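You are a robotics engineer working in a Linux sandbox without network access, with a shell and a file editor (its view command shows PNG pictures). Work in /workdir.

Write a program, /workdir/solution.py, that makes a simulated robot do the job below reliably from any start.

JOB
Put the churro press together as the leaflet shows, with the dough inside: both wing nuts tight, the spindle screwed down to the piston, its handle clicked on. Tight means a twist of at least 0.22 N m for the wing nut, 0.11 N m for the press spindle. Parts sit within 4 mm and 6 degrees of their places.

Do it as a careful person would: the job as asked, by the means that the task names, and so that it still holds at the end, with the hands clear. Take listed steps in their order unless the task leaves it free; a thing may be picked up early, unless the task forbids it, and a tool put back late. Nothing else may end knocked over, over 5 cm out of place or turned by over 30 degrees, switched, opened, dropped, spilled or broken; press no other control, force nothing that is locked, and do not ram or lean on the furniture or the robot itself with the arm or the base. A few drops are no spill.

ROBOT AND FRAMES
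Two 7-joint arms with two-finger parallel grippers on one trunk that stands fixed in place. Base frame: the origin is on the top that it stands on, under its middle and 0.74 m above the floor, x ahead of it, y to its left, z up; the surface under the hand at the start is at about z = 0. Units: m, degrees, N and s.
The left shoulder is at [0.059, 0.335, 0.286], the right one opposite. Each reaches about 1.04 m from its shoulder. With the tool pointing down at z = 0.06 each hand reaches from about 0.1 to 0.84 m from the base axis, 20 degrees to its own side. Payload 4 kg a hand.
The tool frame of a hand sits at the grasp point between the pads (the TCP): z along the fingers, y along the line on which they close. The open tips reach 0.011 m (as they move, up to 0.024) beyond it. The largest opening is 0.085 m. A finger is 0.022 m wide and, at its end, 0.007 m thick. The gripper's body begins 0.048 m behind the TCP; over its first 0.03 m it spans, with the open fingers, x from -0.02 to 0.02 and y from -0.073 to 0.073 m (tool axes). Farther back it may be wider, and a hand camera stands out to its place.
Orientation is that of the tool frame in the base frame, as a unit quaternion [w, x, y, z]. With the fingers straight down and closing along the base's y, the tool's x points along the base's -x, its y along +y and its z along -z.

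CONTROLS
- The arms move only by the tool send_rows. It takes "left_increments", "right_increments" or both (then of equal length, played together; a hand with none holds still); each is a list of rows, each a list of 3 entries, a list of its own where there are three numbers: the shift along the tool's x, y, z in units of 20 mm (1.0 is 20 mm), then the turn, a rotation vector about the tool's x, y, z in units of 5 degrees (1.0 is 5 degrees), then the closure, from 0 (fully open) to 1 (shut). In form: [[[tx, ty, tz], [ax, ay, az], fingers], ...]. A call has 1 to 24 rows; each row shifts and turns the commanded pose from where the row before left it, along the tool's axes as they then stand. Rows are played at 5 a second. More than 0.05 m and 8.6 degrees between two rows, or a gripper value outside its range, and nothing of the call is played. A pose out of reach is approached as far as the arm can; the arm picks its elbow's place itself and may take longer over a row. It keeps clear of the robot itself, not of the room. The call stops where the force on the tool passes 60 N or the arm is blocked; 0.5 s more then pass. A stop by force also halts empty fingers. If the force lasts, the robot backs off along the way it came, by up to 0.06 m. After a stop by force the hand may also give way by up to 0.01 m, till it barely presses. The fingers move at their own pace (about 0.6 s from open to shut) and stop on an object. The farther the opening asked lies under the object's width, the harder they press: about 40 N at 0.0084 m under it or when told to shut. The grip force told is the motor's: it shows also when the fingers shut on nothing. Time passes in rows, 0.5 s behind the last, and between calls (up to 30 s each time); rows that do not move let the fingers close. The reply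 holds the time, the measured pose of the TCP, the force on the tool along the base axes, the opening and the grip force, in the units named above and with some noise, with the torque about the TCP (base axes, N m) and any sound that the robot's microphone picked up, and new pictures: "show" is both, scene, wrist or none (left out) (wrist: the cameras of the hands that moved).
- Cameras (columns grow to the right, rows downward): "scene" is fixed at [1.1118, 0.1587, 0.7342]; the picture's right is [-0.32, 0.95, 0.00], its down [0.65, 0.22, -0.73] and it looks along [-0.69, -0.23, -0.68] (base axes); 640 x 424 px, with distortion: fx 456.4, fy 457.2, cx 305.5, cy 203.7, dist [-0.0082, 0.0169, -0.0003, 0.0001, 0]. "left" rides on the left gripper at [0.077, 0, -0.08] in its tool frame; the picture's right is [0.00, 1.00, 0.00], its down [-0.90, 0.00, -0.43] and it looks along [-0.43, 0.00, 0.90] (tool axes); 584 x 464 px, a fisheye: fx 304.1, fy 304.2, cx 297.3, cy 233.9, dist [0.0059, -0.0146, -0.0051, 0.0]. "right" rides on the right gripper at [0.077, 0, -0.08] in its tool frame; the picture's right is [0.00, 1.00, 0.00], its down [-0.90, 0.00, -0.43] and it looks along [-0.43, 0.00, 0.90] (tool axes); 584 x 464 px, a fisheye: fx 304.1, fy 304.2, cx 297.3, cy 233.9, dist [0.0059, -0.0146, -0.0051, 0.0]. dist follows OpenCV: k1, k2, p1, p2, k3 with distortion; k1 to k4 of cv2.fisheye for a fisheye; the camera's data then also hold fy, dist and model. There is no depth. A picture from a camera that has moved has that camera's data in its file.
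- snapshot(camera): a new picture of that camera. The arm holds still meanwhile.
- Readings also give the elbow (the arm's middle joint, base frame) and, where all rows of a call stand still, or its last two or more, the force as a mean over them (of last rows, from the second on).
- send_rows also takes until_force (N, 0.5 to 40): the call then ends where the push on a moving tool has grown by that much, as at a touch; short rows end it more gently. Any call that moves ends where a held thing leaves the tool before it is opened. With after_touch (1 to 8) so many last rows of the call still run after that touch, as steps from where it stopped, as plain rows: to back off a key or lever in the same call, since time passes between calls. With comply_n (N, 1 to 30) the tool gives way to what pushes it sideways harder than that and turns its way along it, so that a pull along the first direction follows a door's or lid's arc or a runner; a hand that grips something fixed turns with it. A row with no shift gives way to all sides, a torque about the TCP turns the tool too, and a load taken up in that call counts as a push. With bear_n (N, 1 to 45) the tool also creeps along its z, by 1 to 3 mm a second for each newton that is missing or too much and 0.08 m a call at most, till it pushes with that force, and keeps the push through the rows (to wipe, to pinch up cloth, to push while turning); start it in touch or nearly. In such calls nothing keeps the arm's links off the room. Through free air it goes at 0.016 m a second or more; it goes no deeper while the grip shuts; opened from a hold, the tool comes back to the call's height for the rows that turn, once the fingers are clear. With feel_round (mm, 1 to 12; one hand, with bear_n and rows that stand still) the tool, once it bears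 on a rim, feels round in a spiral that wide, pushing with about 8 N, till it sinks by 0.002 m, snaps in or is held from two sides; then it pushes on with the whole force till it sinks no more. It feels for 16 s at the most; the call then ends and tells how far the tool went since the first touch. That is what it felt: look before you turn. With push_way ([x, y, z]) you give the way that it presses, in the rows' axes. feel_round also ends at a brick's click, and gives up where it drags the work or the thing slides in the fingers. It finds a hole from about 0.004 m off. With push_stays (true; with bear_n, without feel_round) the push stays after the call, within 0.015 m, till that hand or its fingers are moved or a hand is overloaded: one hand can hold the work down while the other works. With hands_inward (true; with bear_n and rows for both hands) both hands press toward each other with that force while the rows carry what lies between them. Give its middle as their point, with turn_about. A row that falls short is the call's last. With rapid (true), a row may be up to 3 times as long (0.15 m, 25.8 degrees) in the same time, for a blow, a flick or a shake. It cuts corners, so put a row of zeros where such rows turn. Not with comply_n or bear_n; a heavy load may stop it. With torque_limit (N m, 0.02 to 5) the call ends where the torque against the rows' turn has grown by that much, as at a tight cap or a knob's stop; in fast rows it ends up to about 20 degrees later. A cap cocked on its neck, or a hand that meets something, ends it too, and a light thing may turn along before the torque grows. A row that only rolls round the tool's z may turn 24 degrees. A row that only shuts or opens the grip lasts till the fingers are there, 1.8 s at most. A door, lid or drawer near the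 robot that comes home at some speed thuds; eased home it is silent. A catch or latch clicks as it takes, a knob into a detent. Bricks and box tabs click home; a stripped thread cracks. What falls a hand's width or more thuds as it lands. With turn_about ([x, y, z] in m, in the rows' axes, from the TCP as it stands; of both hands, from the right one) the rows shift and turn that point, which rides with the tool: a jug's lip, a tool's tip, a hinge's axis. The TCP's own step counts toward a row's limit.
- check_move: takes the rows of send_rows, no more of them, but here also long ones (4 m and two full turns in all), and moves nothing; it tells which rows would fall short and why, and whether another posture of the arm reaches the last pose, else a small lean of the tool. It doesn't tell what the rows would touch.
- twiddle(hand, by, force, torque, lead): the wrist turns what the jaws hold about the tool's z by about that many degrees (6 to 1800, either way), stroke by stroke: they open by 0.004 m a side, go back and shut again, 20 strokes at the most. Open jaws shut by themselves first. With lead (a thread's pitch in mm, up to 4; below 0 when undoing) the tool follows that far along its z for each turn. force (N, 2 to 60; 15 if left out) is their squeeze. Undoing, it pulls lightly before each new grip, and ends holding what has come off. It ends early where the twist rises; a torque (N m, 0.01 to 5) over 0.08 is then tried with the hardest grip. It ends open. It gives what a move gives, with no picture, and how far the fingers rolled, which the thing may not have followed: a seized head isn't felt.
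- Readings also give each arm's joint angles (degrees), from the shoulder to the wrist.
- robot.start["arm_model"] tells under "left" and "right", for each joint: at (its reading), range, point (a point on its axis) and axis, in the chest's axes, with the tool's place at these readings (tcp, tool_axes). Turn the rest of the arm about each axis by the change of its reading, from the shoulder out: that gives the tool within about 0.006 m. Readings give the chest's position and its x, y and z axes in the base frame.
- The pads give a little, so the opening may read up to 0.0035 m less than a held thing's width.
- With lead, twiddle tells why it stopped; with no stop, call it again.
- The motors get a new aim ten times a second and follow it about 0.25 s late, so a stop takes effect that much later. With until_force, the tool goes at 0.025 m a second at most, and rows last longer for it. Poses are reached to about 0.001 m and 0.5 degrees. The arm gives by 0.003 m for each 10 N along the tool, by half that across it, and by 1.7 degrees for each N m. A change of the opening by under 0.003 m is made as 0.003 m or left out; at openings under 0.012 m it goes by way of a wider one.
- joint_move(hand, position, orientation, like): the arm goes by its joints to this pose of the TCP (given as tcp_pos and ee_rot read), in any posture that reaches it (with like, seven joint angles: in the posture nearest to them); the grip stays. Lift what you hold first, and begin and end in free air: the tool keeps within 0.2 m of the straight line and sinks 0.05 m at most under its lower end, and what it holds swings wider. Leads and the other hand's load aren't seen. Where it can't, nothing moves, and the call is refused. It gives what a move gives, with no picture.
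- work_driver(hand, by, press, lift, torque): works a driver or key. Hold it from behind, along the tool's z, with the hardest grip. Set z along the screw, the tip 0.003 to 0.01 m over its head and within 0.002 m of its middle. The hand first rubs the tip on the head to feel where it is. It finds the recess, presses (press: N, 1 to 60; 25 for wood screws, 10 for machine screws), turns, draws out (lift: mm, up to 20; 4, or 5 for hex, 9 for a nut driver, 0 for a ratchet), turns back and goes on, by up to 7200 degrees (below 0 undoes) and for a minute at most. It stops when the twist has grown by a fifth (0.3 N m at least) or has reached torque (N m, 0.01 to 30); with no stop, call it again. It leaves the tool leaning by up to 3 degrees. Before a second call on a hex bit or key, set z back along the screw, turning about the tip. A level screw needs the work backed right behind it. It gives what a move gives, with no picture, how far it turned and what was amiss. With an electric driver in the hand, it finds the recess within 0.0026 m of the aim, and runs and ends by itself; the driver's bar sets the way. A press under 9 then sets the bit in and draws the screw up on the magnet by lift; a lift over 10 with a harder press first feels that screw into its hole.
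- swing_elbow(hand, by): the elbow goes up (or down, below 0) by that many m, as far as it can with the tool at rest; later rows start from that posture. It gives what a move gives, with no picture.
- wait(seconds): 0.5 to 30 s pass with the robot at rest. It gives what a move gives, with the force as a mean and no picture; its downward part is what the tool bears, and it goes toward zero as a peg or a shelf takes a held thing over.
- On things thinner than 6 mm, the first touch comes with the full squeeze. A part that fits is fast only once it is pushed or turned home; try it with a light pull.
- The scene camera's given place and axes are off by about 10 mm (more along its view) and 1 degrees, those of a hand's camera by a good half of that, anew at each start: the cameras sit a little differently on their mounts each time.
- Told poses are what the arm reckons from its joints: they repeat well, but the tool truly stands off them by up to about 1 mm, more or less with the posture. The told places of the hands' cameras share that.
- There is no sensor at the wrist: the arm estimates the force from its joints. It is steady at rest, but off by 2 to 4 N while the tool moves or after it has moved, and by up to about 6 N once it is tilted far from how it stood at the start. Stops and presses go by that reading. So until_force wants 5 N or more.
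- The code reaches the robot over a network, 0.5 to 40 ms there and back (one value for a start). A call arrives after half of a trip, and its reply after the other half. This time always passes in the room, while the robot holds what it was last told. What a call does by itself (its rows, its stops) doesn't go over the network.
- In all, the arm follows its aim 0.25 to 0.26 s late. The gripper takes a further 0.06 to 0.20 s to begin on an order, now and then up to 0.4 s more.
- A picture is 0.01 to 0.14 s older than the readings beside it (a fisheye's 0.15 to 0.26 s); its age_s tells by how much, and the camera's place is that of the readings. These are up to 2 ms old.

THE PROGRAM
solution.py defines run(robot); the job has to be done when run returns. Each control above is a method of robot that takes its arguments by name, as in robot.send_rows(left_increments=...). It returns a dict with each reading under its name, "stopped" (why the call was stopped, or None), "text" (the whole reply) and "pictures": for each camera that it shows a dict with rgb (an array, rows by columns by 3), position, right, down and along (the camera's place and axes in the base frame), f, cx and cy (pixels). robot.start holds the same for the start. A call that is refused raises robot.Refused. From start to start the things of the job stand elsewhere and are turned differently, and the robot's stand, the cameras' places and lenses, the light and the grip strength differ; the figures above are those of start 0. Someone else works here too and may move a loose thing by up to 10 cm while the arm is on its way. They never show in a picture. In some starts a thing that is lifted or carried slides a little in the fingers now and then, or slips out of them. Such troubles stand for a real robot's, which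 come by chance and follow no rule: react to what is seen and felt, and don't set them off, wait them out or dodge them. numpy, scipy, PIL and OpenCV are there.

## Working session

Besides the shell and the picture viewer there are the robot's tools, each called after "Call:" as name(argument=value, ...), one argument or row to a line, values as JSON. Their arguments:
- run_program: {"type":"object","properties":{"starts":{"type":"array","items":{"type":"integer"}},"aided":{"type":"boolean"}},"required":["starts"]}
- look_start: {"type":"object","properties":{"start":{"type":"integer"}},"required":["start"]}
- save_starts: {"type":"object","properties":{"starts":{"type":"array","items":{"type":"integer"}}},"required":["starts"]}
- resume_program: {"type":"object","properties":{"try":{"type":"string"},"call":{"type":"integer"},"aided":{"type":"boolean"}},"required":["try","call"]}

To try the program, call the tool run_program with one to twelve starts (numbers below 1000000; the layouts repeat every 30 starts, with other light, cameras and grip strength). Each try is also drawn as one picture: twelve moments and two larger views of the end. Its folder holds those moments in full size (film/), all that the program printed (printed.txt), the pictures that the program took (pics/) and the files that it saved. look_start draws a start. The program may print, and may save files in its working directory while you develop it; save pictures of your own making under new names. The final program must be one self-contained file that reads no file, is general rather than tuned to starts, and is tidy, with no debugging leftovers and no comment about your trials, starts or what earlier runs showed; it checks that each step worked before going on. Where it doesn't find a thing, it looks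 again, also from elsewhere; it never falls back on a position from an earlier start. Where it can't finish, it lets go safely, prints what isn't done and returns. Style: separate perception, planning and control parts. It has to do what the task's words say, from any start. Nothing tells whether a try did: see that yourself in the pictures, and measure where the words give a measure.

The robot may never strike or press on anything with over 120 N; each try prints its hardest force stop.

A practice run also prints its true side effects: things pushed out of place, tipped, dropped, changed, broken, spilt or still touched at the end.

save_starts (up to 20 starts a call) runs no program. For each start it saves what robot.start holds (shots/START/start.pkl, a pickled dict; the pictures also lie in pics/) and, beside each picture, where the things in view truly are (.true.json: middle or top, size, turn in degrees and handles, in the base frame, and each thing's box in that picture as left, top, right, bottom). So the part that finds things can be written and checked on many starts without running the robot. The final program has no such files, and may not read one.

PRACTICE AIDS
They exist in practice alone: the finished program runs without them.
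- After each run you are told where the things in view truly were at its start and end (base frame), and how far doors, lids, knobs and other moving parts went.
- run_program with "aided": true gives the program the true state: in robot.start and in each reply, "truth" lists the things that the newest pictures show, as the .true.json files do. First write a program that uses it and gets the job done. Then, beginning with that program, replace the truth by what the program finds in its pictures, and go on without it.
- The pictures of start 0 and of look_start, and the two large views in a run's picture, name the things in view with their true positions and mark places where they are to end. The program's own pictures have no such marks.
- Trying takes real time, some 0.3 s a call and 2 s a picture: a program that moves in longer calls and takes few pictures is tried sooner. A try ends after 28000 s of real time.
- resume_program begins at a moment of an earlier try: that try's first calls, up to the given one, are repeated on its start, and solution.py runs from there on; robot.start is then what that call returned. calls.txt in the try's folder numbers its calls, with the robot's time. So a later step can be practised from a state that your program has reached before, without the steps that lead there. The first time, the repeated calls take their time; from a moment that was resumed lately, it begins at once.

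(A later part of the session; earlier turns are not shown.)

View /workdir/pics/all0.png

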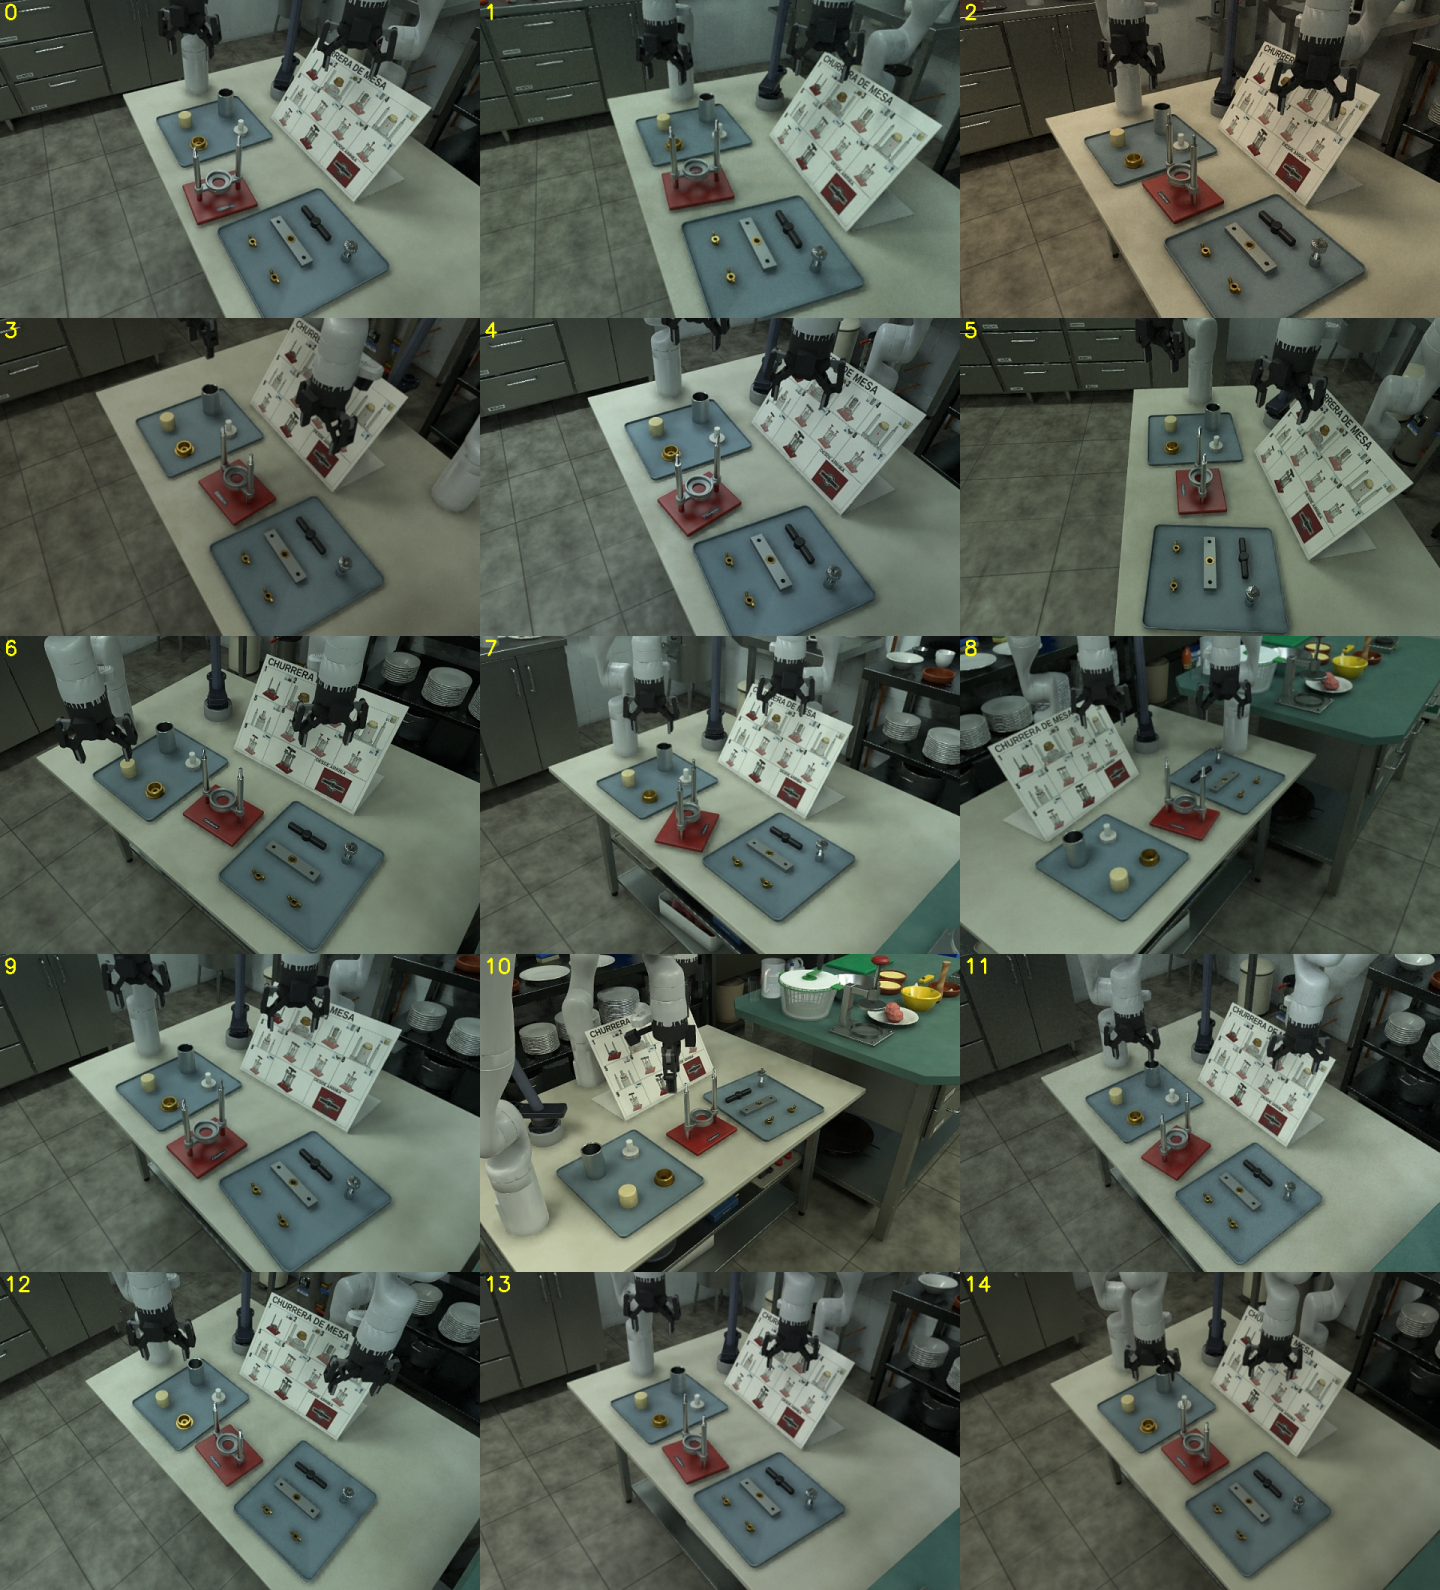

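View /workdir/pics/all1.png

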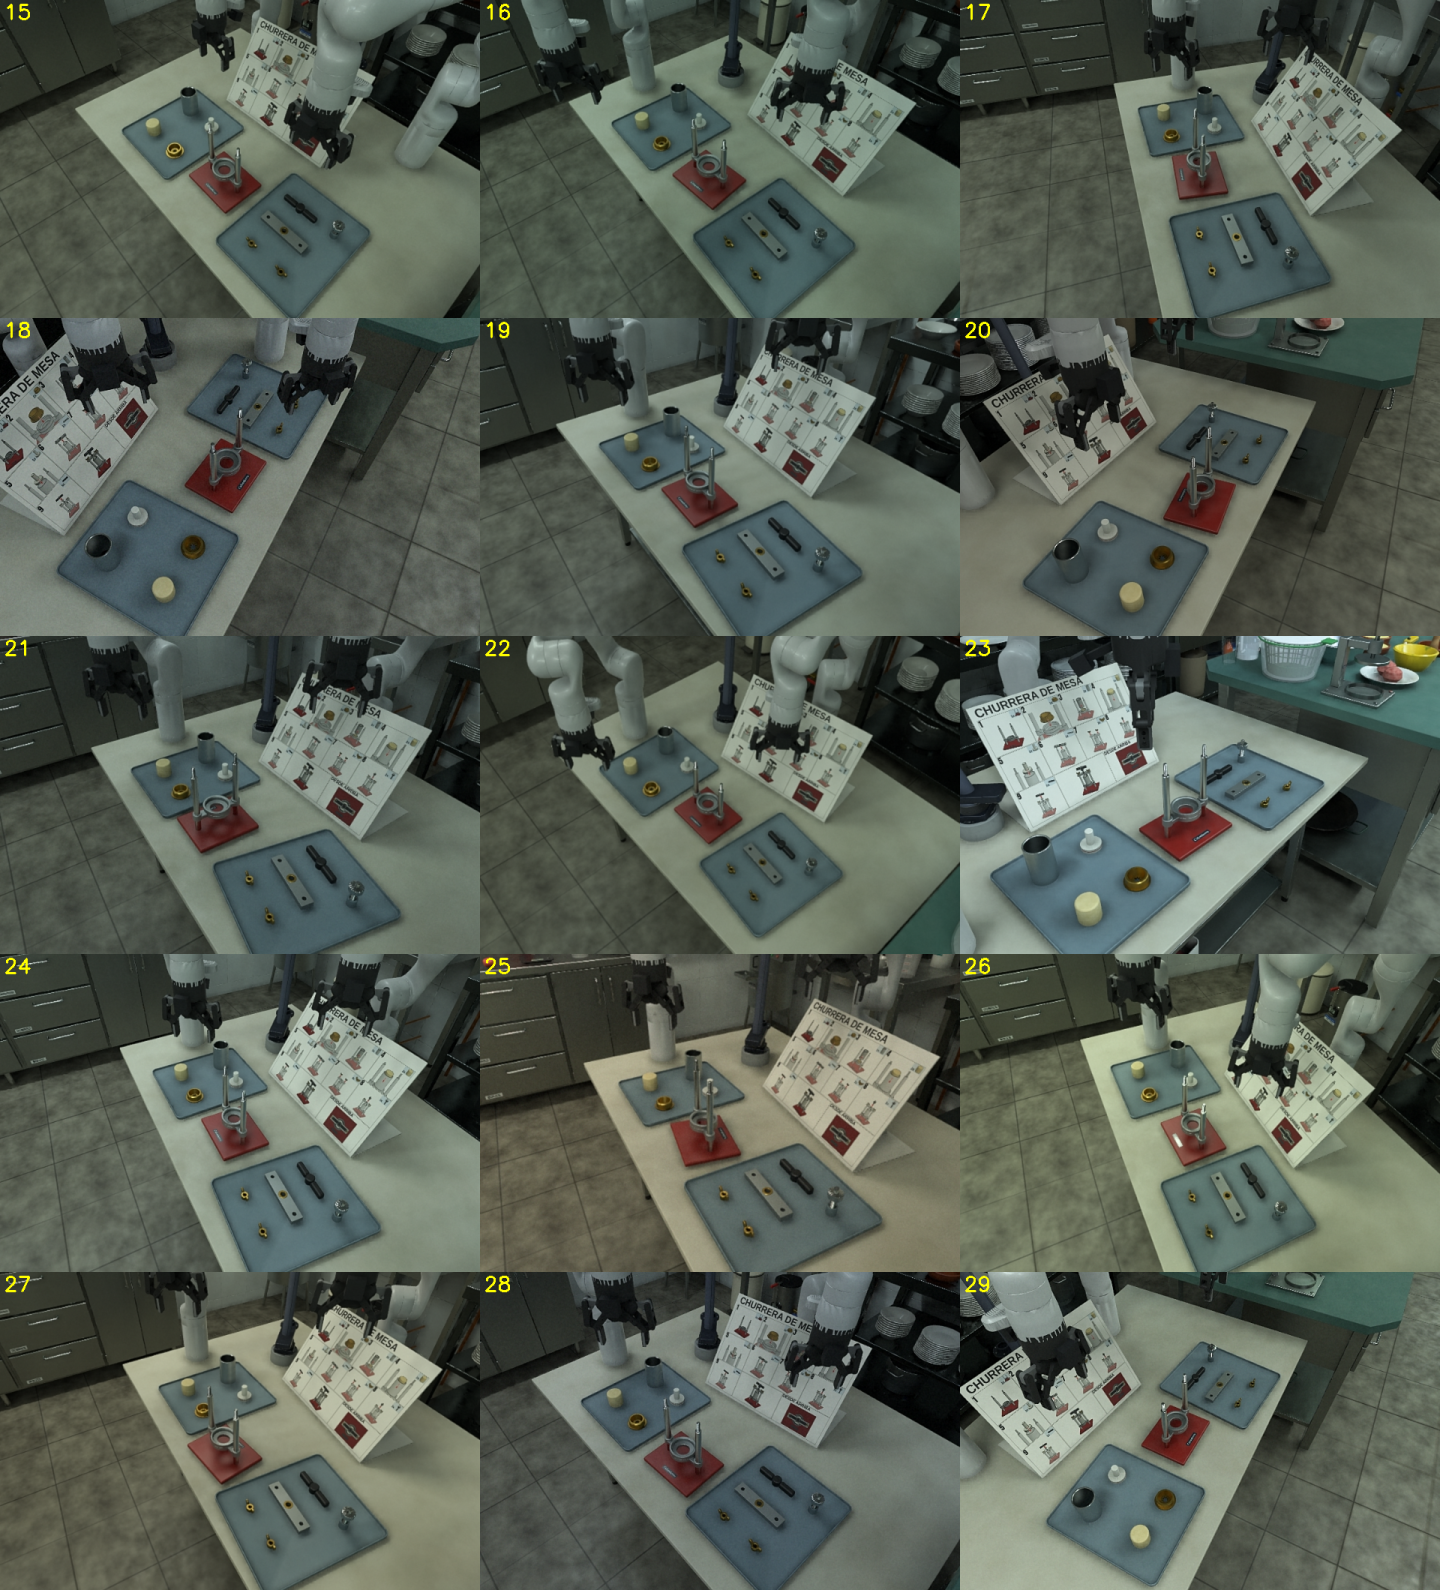

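```bash
mkdir -p /workdir/dev; cd /workdir; cat > dev/base.py <<'E'
import numpy as np, cv2, pickle
from scipy.spatial.transform import Rotation as Rot
def q2R(q): return Rot.from_quat([q[1],q[2],q[3],q[0]]).as_matrix()
def R2q(R):
    q=Rot.from_matrix(R).as_quat(); return [float(q[3]),float(q[0]),float(q[1]),float(q[2])]
def down(yaw):
    a=np.radians(yaw); c,s=np.cos(a),np.sin(a)
    return np.array([[-c,-s,0],[-s,c,0],[0,0,-1.]])
CAMP=np.array([0.077,0,-0.08]); CAMR=np.array([[0,1,0],[-0.903,0,-0.4296],[-0.4296,0,0.903]]).T
def look(campos,target,downhint):
    z=np.array(target,float)-campos; z/=np.linalg.norm(z)
    y=np.array(downhint,float); y-=z*(y@z); y/=np.linalg.norm(y); x=np.cross(y,z)
    R=np.stack([x,y,z],1)@CAMR.T
    R=Rot.from_matrix(R).as_matrix()
    return np.array(campos)-R@CAMP,R
class Bot:
    def __init__(s,robot):
        s.r=robot; s.last=robot.start; s.g={'left':0.,'right':0.}; s.n=0
    def pose(s,h): return np.array(s.last[h+'_tcp_pos']),q2R(s.last[h+'_ee_rot'])
    def rows(s,h,rows,**k):
        s.last=s.r.send_rows(**{h+'_increments':rows},**k); return s.last
    def move(s,h,p=None,R=None,g=None,step=0.04,astep=8,**k):
        p0,R0=s.pose(h)
        p=p0 if p is None else np.array(p,float); R=R0 if R is None else R
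        if g is not None: s.g[h]=g
        rv=Rot.from_matrix(R0.T@R).as_rotvec()
        n=int(max(1,np.ceil(np.linalg.norm(p-p0)/step),np.ceil(np.degrees(np.linalg.norm(rv))/astep)))
        rows=[]
        for i in range(n):
            Ri=R0@Rot.from_rotvec(rv*i/n).as_matrix()
            rows.append([(Ri.T@(p-p0)/n/0.02).tolist(),(np.degrees(rv)/n/5).tolist(),s.g[h]])
        for i in range(0,n,24):
            s.rows(h,rows[i:i+24],**k)
            if s.last['stopped']: print('stopped',s.last['stopped']); break
        return s.last
    def jmove(s,h,p,R,**k):
        s.last=s.r.joint_move(hand=h,position=[float(x) for x in p],orientation=R2q(R),**k); return s.last
    def snap(s,c,name=None):
        r=s.r.snapshot(camera=c); pic=r['pictures'][c]
        if name: pickle.dump(dict(pic=pic,last={k:v for k,v in s.last.items() if k!='pictures'},truth=r.get('truth')),open(name+'.pkl','wb'))
        return pic
    def say(s,h,tag=''):
        l=s.last; print(tag,h,l[h+'_tcp_pos'],l[h+'_ee_rot'],'F',l[h+'_contact_force'],'T',l[h+'_torque'],'gap',l[h+'_finger_gap'],l[h+'_grasp_force'],'J',l[h+'_joint angles'],l['stopped'])
def thing(r,name,k=0):
    return [t for t in r['truth'] if t['name']==name][k]
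E
cat > dev/e1.py <<'E'
def run(robot):
    b=Bot(robot)
    print(type(robot.start['truth']), robot.start['truth'])
    c=np.array([0.238,0.209,0.133]); a=np.radians(46)
    u=np.array([np.cos(a),np.sin(a),0]); n=np.array([np.sin(a),-np.cos(a),0])
    nn=n*np.cos(np.radians(33))+np.array([0,0,1])*np.sin(np.radians(33))
    up=np.cross(nn,u)
    b.move('left',[0.55,0.42,0.40]); b.say('left')
    for i,(du,dv,d) in enumerate([(0,0.02,0.26),(-0.11,0.05,0.17),(0.0,0.05,0.17),(0.11,0.05,0.17),(0.11,-0.01,0.17),(0,-0.01,0.17),(-0.11,-0.01,0.17),(-0.11,-0.05,0.18),(0.04,-0.05,0.18)]):
        t=c+u*du+up*dv
        p,R=look(t+nn*d,t,up)
        print(p)
        try:
            if i==0: b.jmove('right',p+[0,0,0.08],R)
            b.move('right',p,R)
        except robot.Refused as e:
            print('refused',e); continue
        b.say('right')
        if i==0: print(b.last['text'])
        b.snap('right',f'leaf{i}')
E
cat dev/base.py dev/e1.py > solution.py
```

```text
(no output)
```

Call:
run_program(
  starts=[0],
  aided=true,
)

```text
start 0: the program ran to its end; ended at 25 s after 20 calls; force stops 0; side effects: none; picture: runs/004_start0/film.png
truly, at the start (base frame, m): churro press stand middle [0.552, -0.056, 0.103], turned 131.0 degrees; star nozzle middle [0.375, -0.191, 0.014], turned 45.0 degrees; press barrel middle [0.187, -0.166, 0.048], turned 45.0 degrees; churro dough plug middle [0.293, -0.272, 0.027], turned 45.0 degrees; press piston middle [0.269, -0.085, 0.028], turned 45.0 degrees; press crossbar middle [0.629, 0.155, 0.011], turned 45.0 degrees; wing nut middle [0.665, 0.071, 0.014], turned 45.0 degrees; wing nut middle [0.735, 0.141, 0.014], turned 45.0 degrees; press spindle middle [0.633, 0.286, 0.04], turned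 45.0 degrees; press handle middle [0.559, 0.205, 0.014], turned 45.0 degrees; leaflet middle [0.238, 0.209, 0.133], turned 46.0 degrees; churro press tray middle [0.279, -0.18, 0.006], turned 45.0 degrees; churro press tray middle [0.64, 0.18, 0.013], turned 45.0 degrees
truly, at the end (base frame, m): churro press stand middle [0.552, -0.056, 0.103], turned 131.0 degrees; star nozzle middle [0.375, -0.191, 0.014], turned 45.0 degrees; press barrel middle [0.187, -0.166, 0.048], turned 45.0 degrees; churro dough plug middle [0.293, -0.272, 0.027], turned 45.0 degrees; press piston middle [0.269, -0.085, 0.028], turned 45.0 degrees; press crossbar middle [0.629, 0.155, 0.011], turned 45.0 degrees; wing nut middle [0.665, 0.071, 0.014], turned 45.0 degrees; wing nut middle [0.735, 0.141, 0.014], turned 45.0 degrees; press spindle middle [0.633, 0.286, 0.04], turned 45.0 degrees; press handle middle [0.559, 0.205, 0.014], turned 45.0 degrees; leaflet middle [0.238, 0.209, 0.133], turned 46.0 degrees; churro press tray middle [0.64, 0.18, 0.013], turned 45.0 degrees; churro press tray middle [0.279, -0.18, 0.006], turned 45.0 degrees; salad spinner lid middle [0.891, 0.671, 0.255], turned to -0.0 degrees (shut 0.0, open 105.0)
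truly, parts that move: salad spinner lid turns from 0 (shut) to 105 (open) degrees: -0 at the start, -0 to -0 on the way, -0 at the end
.0852 0.1 J [53.7, 31.4, 15.7, 81.4, -41.0, 75.9, -71.0] None
time_s: 15.7
left_tcp_pos: [0.5505, 0.4189, 0.4002]
left_ee_rot: [0.0, 0.0, 1.0, 0.0]
left_contact_force: [0.3, -0.4, -2.0]
left_torque: [0.12, 0.0, 0.11]
left_finger_gap: 0.0852
left_grasp_force: 0.0
left_joint angles: [-31.3, 32.2, -45.7, 53.8, 22.9, 101.5, 175.2]
left_elbow: [0.2443, 0.451, 0.644]
right_tcp_pos: [0.3094, 0.1396, 0.2634]
right_ee_rot: [-0.105, 0.892, -0.362, -0.251]
right_contact_force: [-0.2, 1.2, -0.9]
right_torque: [-0.1, -0.04, -0.06]
right_finger_gap: 0.0852
right_grasp_force: 0.1
right_joint angles: [53.7, 31.4, 15.7, 81.4, -41.0, 75.9, -71.0]
right_elbow: [0.1948, -0.155, 0.6439]
right joints allow a turn about the tool's z of: [110.0, -320.0]
chest position: [0.0001, 0.0, 0.2858]
chest axes: [[1.0, 0.0, 0.0], [0.0, 1.0, 0.0], [0.0, 0.0, 1.0]]
[0.16724225 0.12441197 0.2396509 ]
 right [0.1677, 0.1239, 0.2399] [-0.102, 0.892, -0.36, -0.254] F [1.0, 2.0, -1.9] T [0.04, 0.09, -0.01] gap 0.0852 0.0 J [66.3, 20.7, 13.2, 103.8, -43.1, 59.4, -74.2] None
[0.24365467 0.20353935 0.2396509 ]
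 right [0.2436, 0.2036, 0.2383] [-0.097, 0.893, -0.36, -0.252] F [-1.8, 1.1, -1.4] T [0.11, -0.24, -0.19] gap 0.0852 0.0 J [62.6, 34.0, 13.6, 81.4, -42.2, 68.8, -78.3] None
[0.32006709 0.28266673 0.2396509 ]
 right [0.321, 0.2826, 0.2405] [-0.103, 0.892, -0.362, -0.249] F [-1.4, 0.6, -2.0] T [0.07, -0.24, -0.05] gap 0.0852 0.0 J [59.0, 48.9, 15.2, 52.3, -43.3, 80.8, -85.5] None
[0.34357392 0.25996644 0.18933067]
 right [0.3427, 0.2601, 0.1899] [-0.103, 0.891, -0.361, -0.254] F [-0.7, 1.3, -1.0] T [-0.01, -0.14, -0.18] gap 0.0852 0.0 J [55.9, 50.6, 13.9, 58.7, -44.1, 75.9, -78.2] None
[0.2671615  0.18083906 0.18933067]
 right [0.2668, 0.1805, 0.1893] [-0.103, 0.893, -0.359, -0.251] F [0.4, 1.8, -2.4] T [-0.01, 0.18, -0.01] gap 0.0852 0.0 J [59.4, 36.5, 14.0, 87.2, -45.1, 64.2, -69.0] None
[0.19074908 0.10171169 0.18933067]
 right [0.1909, 0.1015, 0.1894] [-0.102, 0.892, -0.36, -0.254] F [0.5, 2.6, -1.6] T [0.0, 0.25, 0.07] gap 0.0852 0.1 J [60.7, 24.7, 12.0, 109.1, -46.9, 55.0, -63.2] None
[0.21245319 0.08075227 0.16123024]
 right [0.213, 0.081, 0.1609] [-0.1, 0.892, -0.36, -0.255] F [-2.3, 0.9, -0.9] T [-0.14, -0.34, 0.01] gap 0.0852 0.2 J [56.2, 27.7, 11.8, 111.1, -48.5, 54.0, -55.8] None
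[0.31665195 0.18865324 0.16123024]
 right [0.318, 0.1882, 0.1613] [-0.103, 0.892, -0.362, -0.25] F [-1.8, 0.0, -0.6] T [0.12, -0.17, -0.12] gap 0.0852 0.1 J [55.4, 43.1, 14.5, 80.1, -45.7, 66.7, -66.6] None
```

```bash
cd /workdir; ls -R runs/004_start0 | head -70; cat runs/004_start0/calls.txt | cut -c1-200; python3 -c "
import pickle,cv2,numpy as np
ims=[pickle.load(open(f'runs/004_start0/leaf{i}.pkl','rb'))['pic']['rgb'] for i in range(9)]
for i,im in enumerate(ims):
    cv2.imwrite(f'pics/leaf{i}.png',cv2.resize(im[::-1,::-1,::-1],None,fx=2,fy=2,interpolation=cv2.INTER_CUBIC))
"
```

```text
runs/004_start0:
calls.txt
film
film.png
leaf0.pkl
leaf1.pkl
leaf2.pkl
leaf3.pkl
leaf4.pkl
leaf5.pkl
leaf6.pkl
leaf7.pkl
leaf8.pkl
pics
printed.txt
solution.py

runs/004_start0/film:
00_0s.png
01_0s.png
02_15s.png
03_15s.png
04_15s.png
05_15s.png
06_20s.png
07_20s.png
08_20s.png
09_20s.png
10_25s.png
11_25s.png

runs/004_start0/pics:
000_left.json
000_left.png
000_right.json
000_right.png
000_scene.json
000_scene.png
005_right.json
005_right.png
007_right.json
007_right.png
009_right.json
009_right.png
011_right.json
011_right.png
014_right.json
014_right.png
016_right.json
016_right.png
018_right.json
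018_right.png
020_right.json
020_right.png
022_right.json
022_right.png
1 2.7 s send_rows
2 14.6 s joint_move
3 15.7 s send_rows
4 15.7 s snapshot
5 17.1 s send_rows
6 17.1 s snapshot
7 18.4 s send_rows
8 18.4 s snapshot
9 19.6 s send_rows
10 19.6 s snapshot
11 20.5 s send_rows
12 20.5 s snapshot
13 21.8 s send_rows
14 21.8 s snapshot
15 22.9 s send_rows
16 22.9 s snapshot
17 23.8 s send_rows
18 23.8 s snapshot
19 25.4 s send_rows
20 25.4 s snapshot
```

View /workdir/pics/leaf0.png

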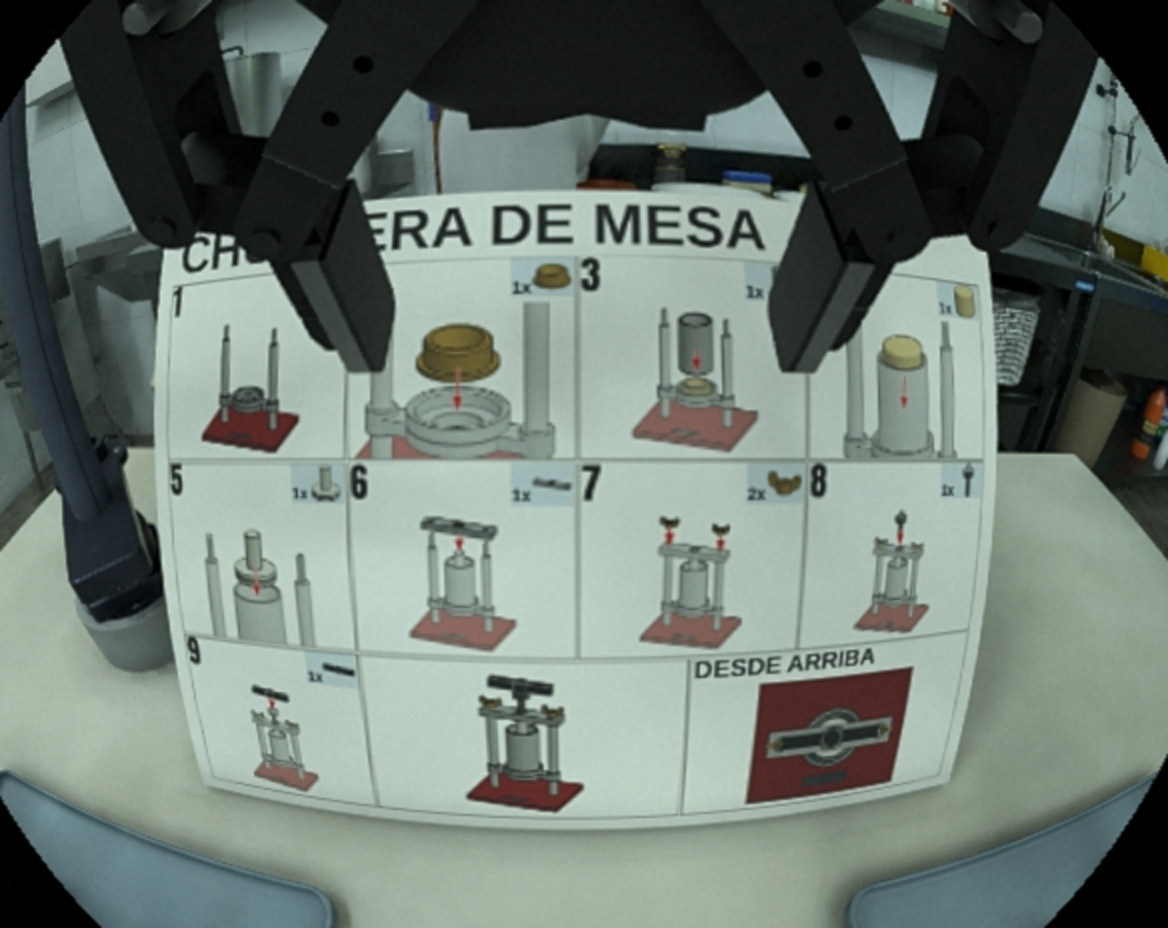

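```bash
cd /workdir; cat > dev/cam.py <<'E'
import numpy as np, cv2
def project(pic,P):
    P=np.asarray(P,float); d=P-pic['position']
    x,y,z=d@pic['right'],d@pic['down'],d@pic['along']; k=pic['dist']
    if pic['model']=='fisheye':
        r=np.maximum(np.hypot(x,y),1e-9); t=np.arctan2(r,z); t2=t*t
        s=t*(1+t2*(k[0]+t2*(k[1]+t2*(k[2]+t2*k[3]))))/r
        u,v=x*s,y*s
    else:
        x,y=x/z,y/z; r2=x*x+y*y; s=1+r2*(k[0]+r2*(k[1]+r2*k[4]))
        u=x*s+2*k[2]*x*y+k[3]*(r2+2*x*x); v=y*s+k[2]*(r2+2*y*y)+2*k[3]*x*y
    return np.stack([pic['cx']+pic['f']*u,pic['cy']+pic['fy']*v],-1)
def plane(pic,c,u,v,w,h,res):
    a=(np.arange(int(w/res))+.5)*res-w/2; b=(np.arange(int(h/res))+.5)*res-h/2
    P=np.array(c)+a[None,:,None]*np.array(u)+b[:,None,None]*np.array(v)
    uv=project(pic,P).astype(np.float32)
    return cv2.remap(pic['rgb'],uv[...,0],uv[...,1],cv2.INTER_CUBIC)
E
python3 -c "
import sys; sys.path.insert(0,'dev')
from cam import *
import pickle
c=np.array([0.238,0.209,0.133]); a=np.radians(46)
u=np.array([np.cos(a),np.sin(a),0]); n=np.array([np.sin(a),-np.cos(a),0])
nn=n*np.cos(np.radians(33))+np.array([0,0,1])*np.sin(np.radians(33))
up=np.cross(nn,u)
L=[(0,0.02,0.26),(-0.11,0.05,0.17),(0.0,0.05,0.17),(0.11,0.05,0.17),(0.11,-0.01,0.17),(0,-0.01,0.17),(-0.11,-0.01,0.17),(-0.11,-0.05,0.18),(0.04,-0.05,0.18)]
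ims=[]
for i in (2,3,5,8):
    pic=pickle.load(open(f'runs/004_start0/leaf{i}.pkl','rb'))['pic']
    du,dv,_=L[i]
    ims.append(plane(pic,c+u*du+up*(dv-0.015),u,-up,0.22,0.14,0.00028))
cv2.imwrite('pics/t.png',np.vstack([np.hstack(ims[:2]),np.hstack(ims[2:])])[...,::-1])
"
```

```text
(no output)
```

View /workdir/pics/t.png

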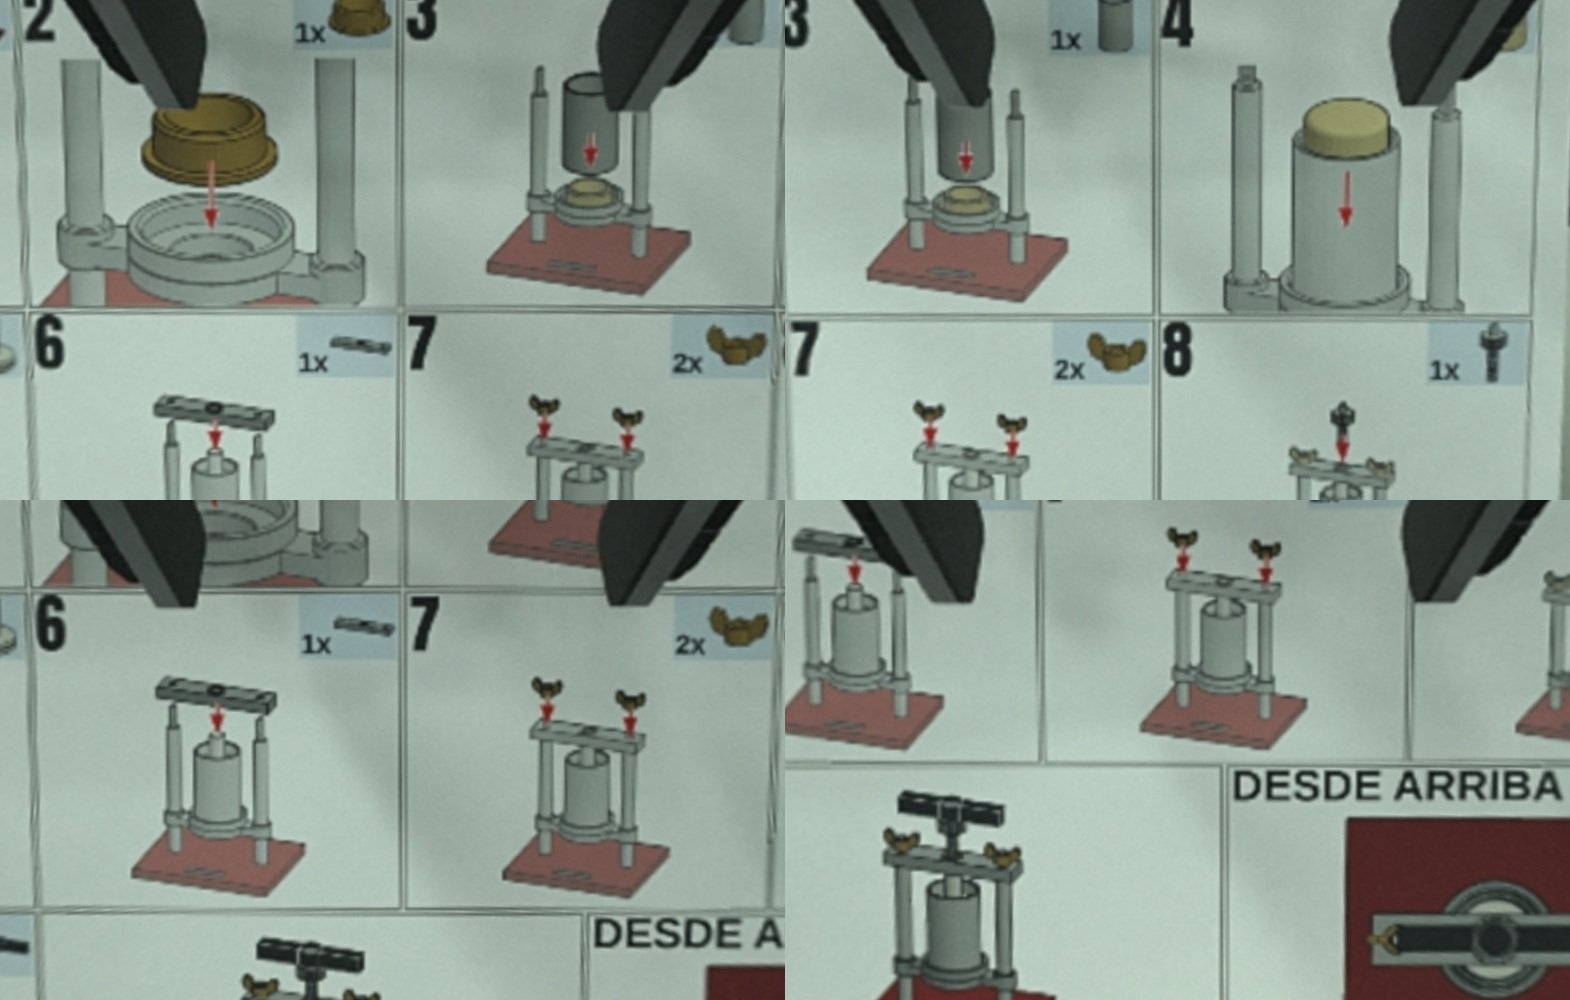

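```bash
cd /workdir; cat > dev/e2.py <<'E'
def run(robot):
    b=Bot(robot)
    T=robot.start['truth']
    def views(h,name,t,az,els,d):
        for el in els:
            a=np.radians(az); e=np.radians(el)
            f=np.array([np.cos(a),np.sin(a),0])
            cp=t-f*np.cos(e)*d+np.array([0,0,1])*np.sin(e)*d
            p,R=look(cp,t,f*np.sin(e)+np.array([0,0,1])*np.cos(e))
            p0,_=b.pose(h)
            if np.linalg.norm(p0[:2]-p[:2])>0.09:
                b.move(h,[p0[0],p0[1],max(p0[2],0.27)])
                b.move(h,[p[0],p[1],max(p[2],0.27)],R)
            b.move(h,p,R); b.say(h,name+str(el))
            b.snap(h,f'{name}_{az}_{el}')
    b.move('left',[0.45,0.45,0.40])
    for n,az in (('star nozzle',10),('churro dough plug',10),('press piston',-60),('press barrel',-30)):
        t=np.array(thing(robot.start,n)['centre'])
        views('right',n.split()[-1],t,az,(90,65,40) if n!='press barrel' else (90,65),0.16 if n!='press barrel' else 0.19)
    t=np.array(thing(robot.start,'churro press stand')['centre'])
    views('right','stand',t+[0,0,0.1],0,(90,65,40),0.19)
    views('right','ring',t+[0,0,-0.04],6,(65,50),0.2)
    b.move('right',[0.45,-0.1,0.35],down(0)); b.move('right',[0.4,-0.35,0.35])
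    for n,az in (('press spindle',0),('press handle',0),('press crossbar',0),('wing nut',-30)):
        t=np.array(thing(robot.start,n,-1)['centre'])
        views('left',n.split()[-1],t,az,(90,65,45,30),0.15)
    b.move('left',b.pose('left')[0]+[0,0,0.2])
E
cat dev/base.py dev/e2.py > solution.py
```

```text
(no output)
```

Call:
run_program(
  starts=[3],
  aided=true,
)

```text
start 3: the program ran to its end; ended at 92 s after 86 calls; force stops 0; side effects: none; picture: runs/005_start3/film.png
truly, at the start (base frame, m): churro press stand middle [0.541, 0.035, 0.103], turned 96.0 degrees; star nozzle middle [0.6, -0.17, 0.014], turned 90.0 degrees; press barrel middle [0.45, -0.285, 0.048], turned 90.0 degrees; churro dough plug middle [0.6, -0.285, 0.027], turned 90.0 degrees; press piston middle [0.45, -0.17, 0.028], turned 90.0 degrees; press crossbar middle [0.54, 0.256, 0.011], turned 88.0 degrees; wing nut middle [0.624, 0.219, 0.014], turned 88.0 degrees; wing nut middle [0.627, 0.319, 0.014], turned 88.0 degrees; press spindle middle [0.453, 0.354, 0.04], turned 88.0 degrees; press handle middle [0.455, 0.244, 0.014], turned 88.0 degrees; churro press tray middle [0.525, -0.23, 0.006], turned 90.0 degrees; churro press tray middle [0.531, 0.281, 0.013], turned 88.0 degrees; leaflet middle [0.226, -0.044, 0.133], turned 90.0 degrees
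truly, at the end (base frame, m): churro press stand middle [0.541, 0.035, 0.103], turned 95.0 degrees; star nozzle middle [0.6, -0.17, 0.014], turned 90.0 degrees; press barrel middle [0.45, -0.285, 0.048], turned 90.0 degrees; churro dough plug middle [0.6, -0.285, 0.027], turned 90.0 degrees; press piston middle [0.45, -0.17, 0.028], turned 90.0 degrees; press crossbar middle [0.54, 0.256, 0.011], turned 88.0 degrees; wing nut middle [0.624, 0.219, 0.014], turned 88.0 degrees; wing nut middle [0.627, 0.319, 0.014], turned 88.0 degrees; press spindle middle [0.453, 0.354, 0.04], turned 88.0 degrees; press handle middle [0.455, 0.244, 0.014], turned 88.0 degrees; churro press tray middle [0.531, 0.281, 0.013], turned 88.0 degrees; churro press tray middle [0.525, -0.23, 0.006], turned 90.0 degrees; leaflet middle [0.226, -0.044, 0.133], turned 90.0 degrees
truly, parts that move: burger press plunger slides from 0 (shut) to 85 (open) mm: -0 at the start, -0 to -0 on the way, -0 at the end
1.2] None
spindle45 left [0.4463, 0.3536, 0.097] [0.17, 0.001, 0.985, 0.001] F [-2.0, 2.0, 0.2] T [-0.18, -0.41, -0.03] gap 0.0851 0.1 J [-33.1, 27.0, -36.6, 133.3, 75.0, 15.6, 110.6] None
spindle30 left [0.4377, 0.3541, 0.0938] [0.261, -0.001, 0.965, -0.002] F [-1.7, 1.4, -0.4] T [-0.19, -0.4, -0.19] gap 0.0851 0.0 J [-55.9, 62.8, -86.2, 144.9, 109.5, 66.8, 81.2] None
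handle90 left [0.491, 0.2446, 0.0591] [-0.217, -0.001, 0.976, 0.002] F [1.4, 0.2, 0.5] T [-0.15, 0.09, 0.18] gap 0.0851 0.0 J [-19.7, 70.0, -64.5, 77.5, 45.1, 88.6, 134.4] None
handle65 left [0.4677, 0.2448, 0.0696] [-0.005, 0.0, 1.0, 0.0] F [0.3, -0.8, -2.2] T [0.13, 0.02, -0.02] gap 0.0851 0.1 J [-27.7, 55.3, -66.3, 108.7, 59.5, 60.6, 114.8] None
handle45 left [0.4491, 0.2432, 0.0706] [0.171, 0.002, 0.985, -0.003] F [-0.3, 0.7, -1.0] T [-0.08, -0.19, -0.03] gap 0.0851 0.0 J [-23.1, 42.2, -56.5, 132.0, 92.7, 39.9, 76.0] None
handle30 left [0.4365, 0.244, 0.0678] [0.272, -0.003, 0.962, 0.001] F [-1.5, 1.4, -1.9] T [-0.14, -0.54, -0.13] gap 0.0851 0.1 J [-20.5, 52.6, -64.2, 144.9, 117.0, 63.8, 47.1] None
crossbar90 left [0.5745, 0.2561, 0.0547] [-0.221, 0.002, 0.975, 0.0] F [-0.1, 0.1, -0.6] T [-0.19, -0.1, 0.06] gap 0.0851 0.0 J [0.5, 63.7, -15.2, 54.7, 9.1, 88.1, 167.5] None
crossbar65 left [0.5535, 0.2555, 0.0675] [0.0, 0.003, 1.0, 0.001] F [-0.5, 1.9, 0.9] T [-0.36, -0.17, -0.09] gap 0.0851 0.0 J [0.2, 42.5, -13.3, 93.6, 12.8, 45.4, 161.1] None
crossbar45 left [0.5328, 0.2566, 0.068] [0.166, -0.003, 0.986, 0.0] F [0.1, 1.0, -0.4] T [-0.1, -0.14, 0.04] gap 0.0851 0.0 J [7.1, 33.5, -5.4, 118.4, 35.7, 11.5, 134.5] None
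crossbar30 left [0.5191, 0.2554, 0.0638] [0.297, 0.001, 0.955, -0.003] F [-0.7, 0.2, 0.0] T [-0.01, -0.36, -0.06] gap 0.0851 0.0 J [39.3, 39.0, 34.3, 136.5, 25.1, -27.1, 136.4] None
nut90 left [0.6367, 0.2945, 0.1985] [-0.138, 0.218, 0.965, 0.051] F [0.2, 0.7, -1.2] T [-0.2, -0.02, 0.22] gap 0.0851 0.1 J [-9.2, 70.6, -82.8, 39.2, 73.0, 117.5, 175.2] None
nut65 left [0.638, 0.3129, 0.0698] [-0.006, 0.259, 0.966, 0.003] F [-1.5, -0.1, -1.5] T [-0.04, -0.45, -0.04] gap 0.0851 0.1 J [-27.8, 77.9, -84.7, 73.0, 76.9, 89.3, 165.6] None
nut45 left [0.6213, 0.3219, 0.0703] [0.168, 0.254, 0.951, -0.047] F [-0.8, 0.9, 0.0] T [-0.17, -0.34, 0.0] gap 0.0851 0.0 J [-45.0, 80.1, -89.6, 98.7, 88.4, 69.7, 154.8] None
nut30 left [0.6092, 0.3299, 0.0669] [0.285, 0.247, 0.923, -0.074] F [0.3, -0.6, -2.0] T [-0.04, -0.3, -0.01] gap 0.0851 0.0 J [-55.2, 85.6, -90.3, 112.7, 103.7, 58.8, 147.4] None
```

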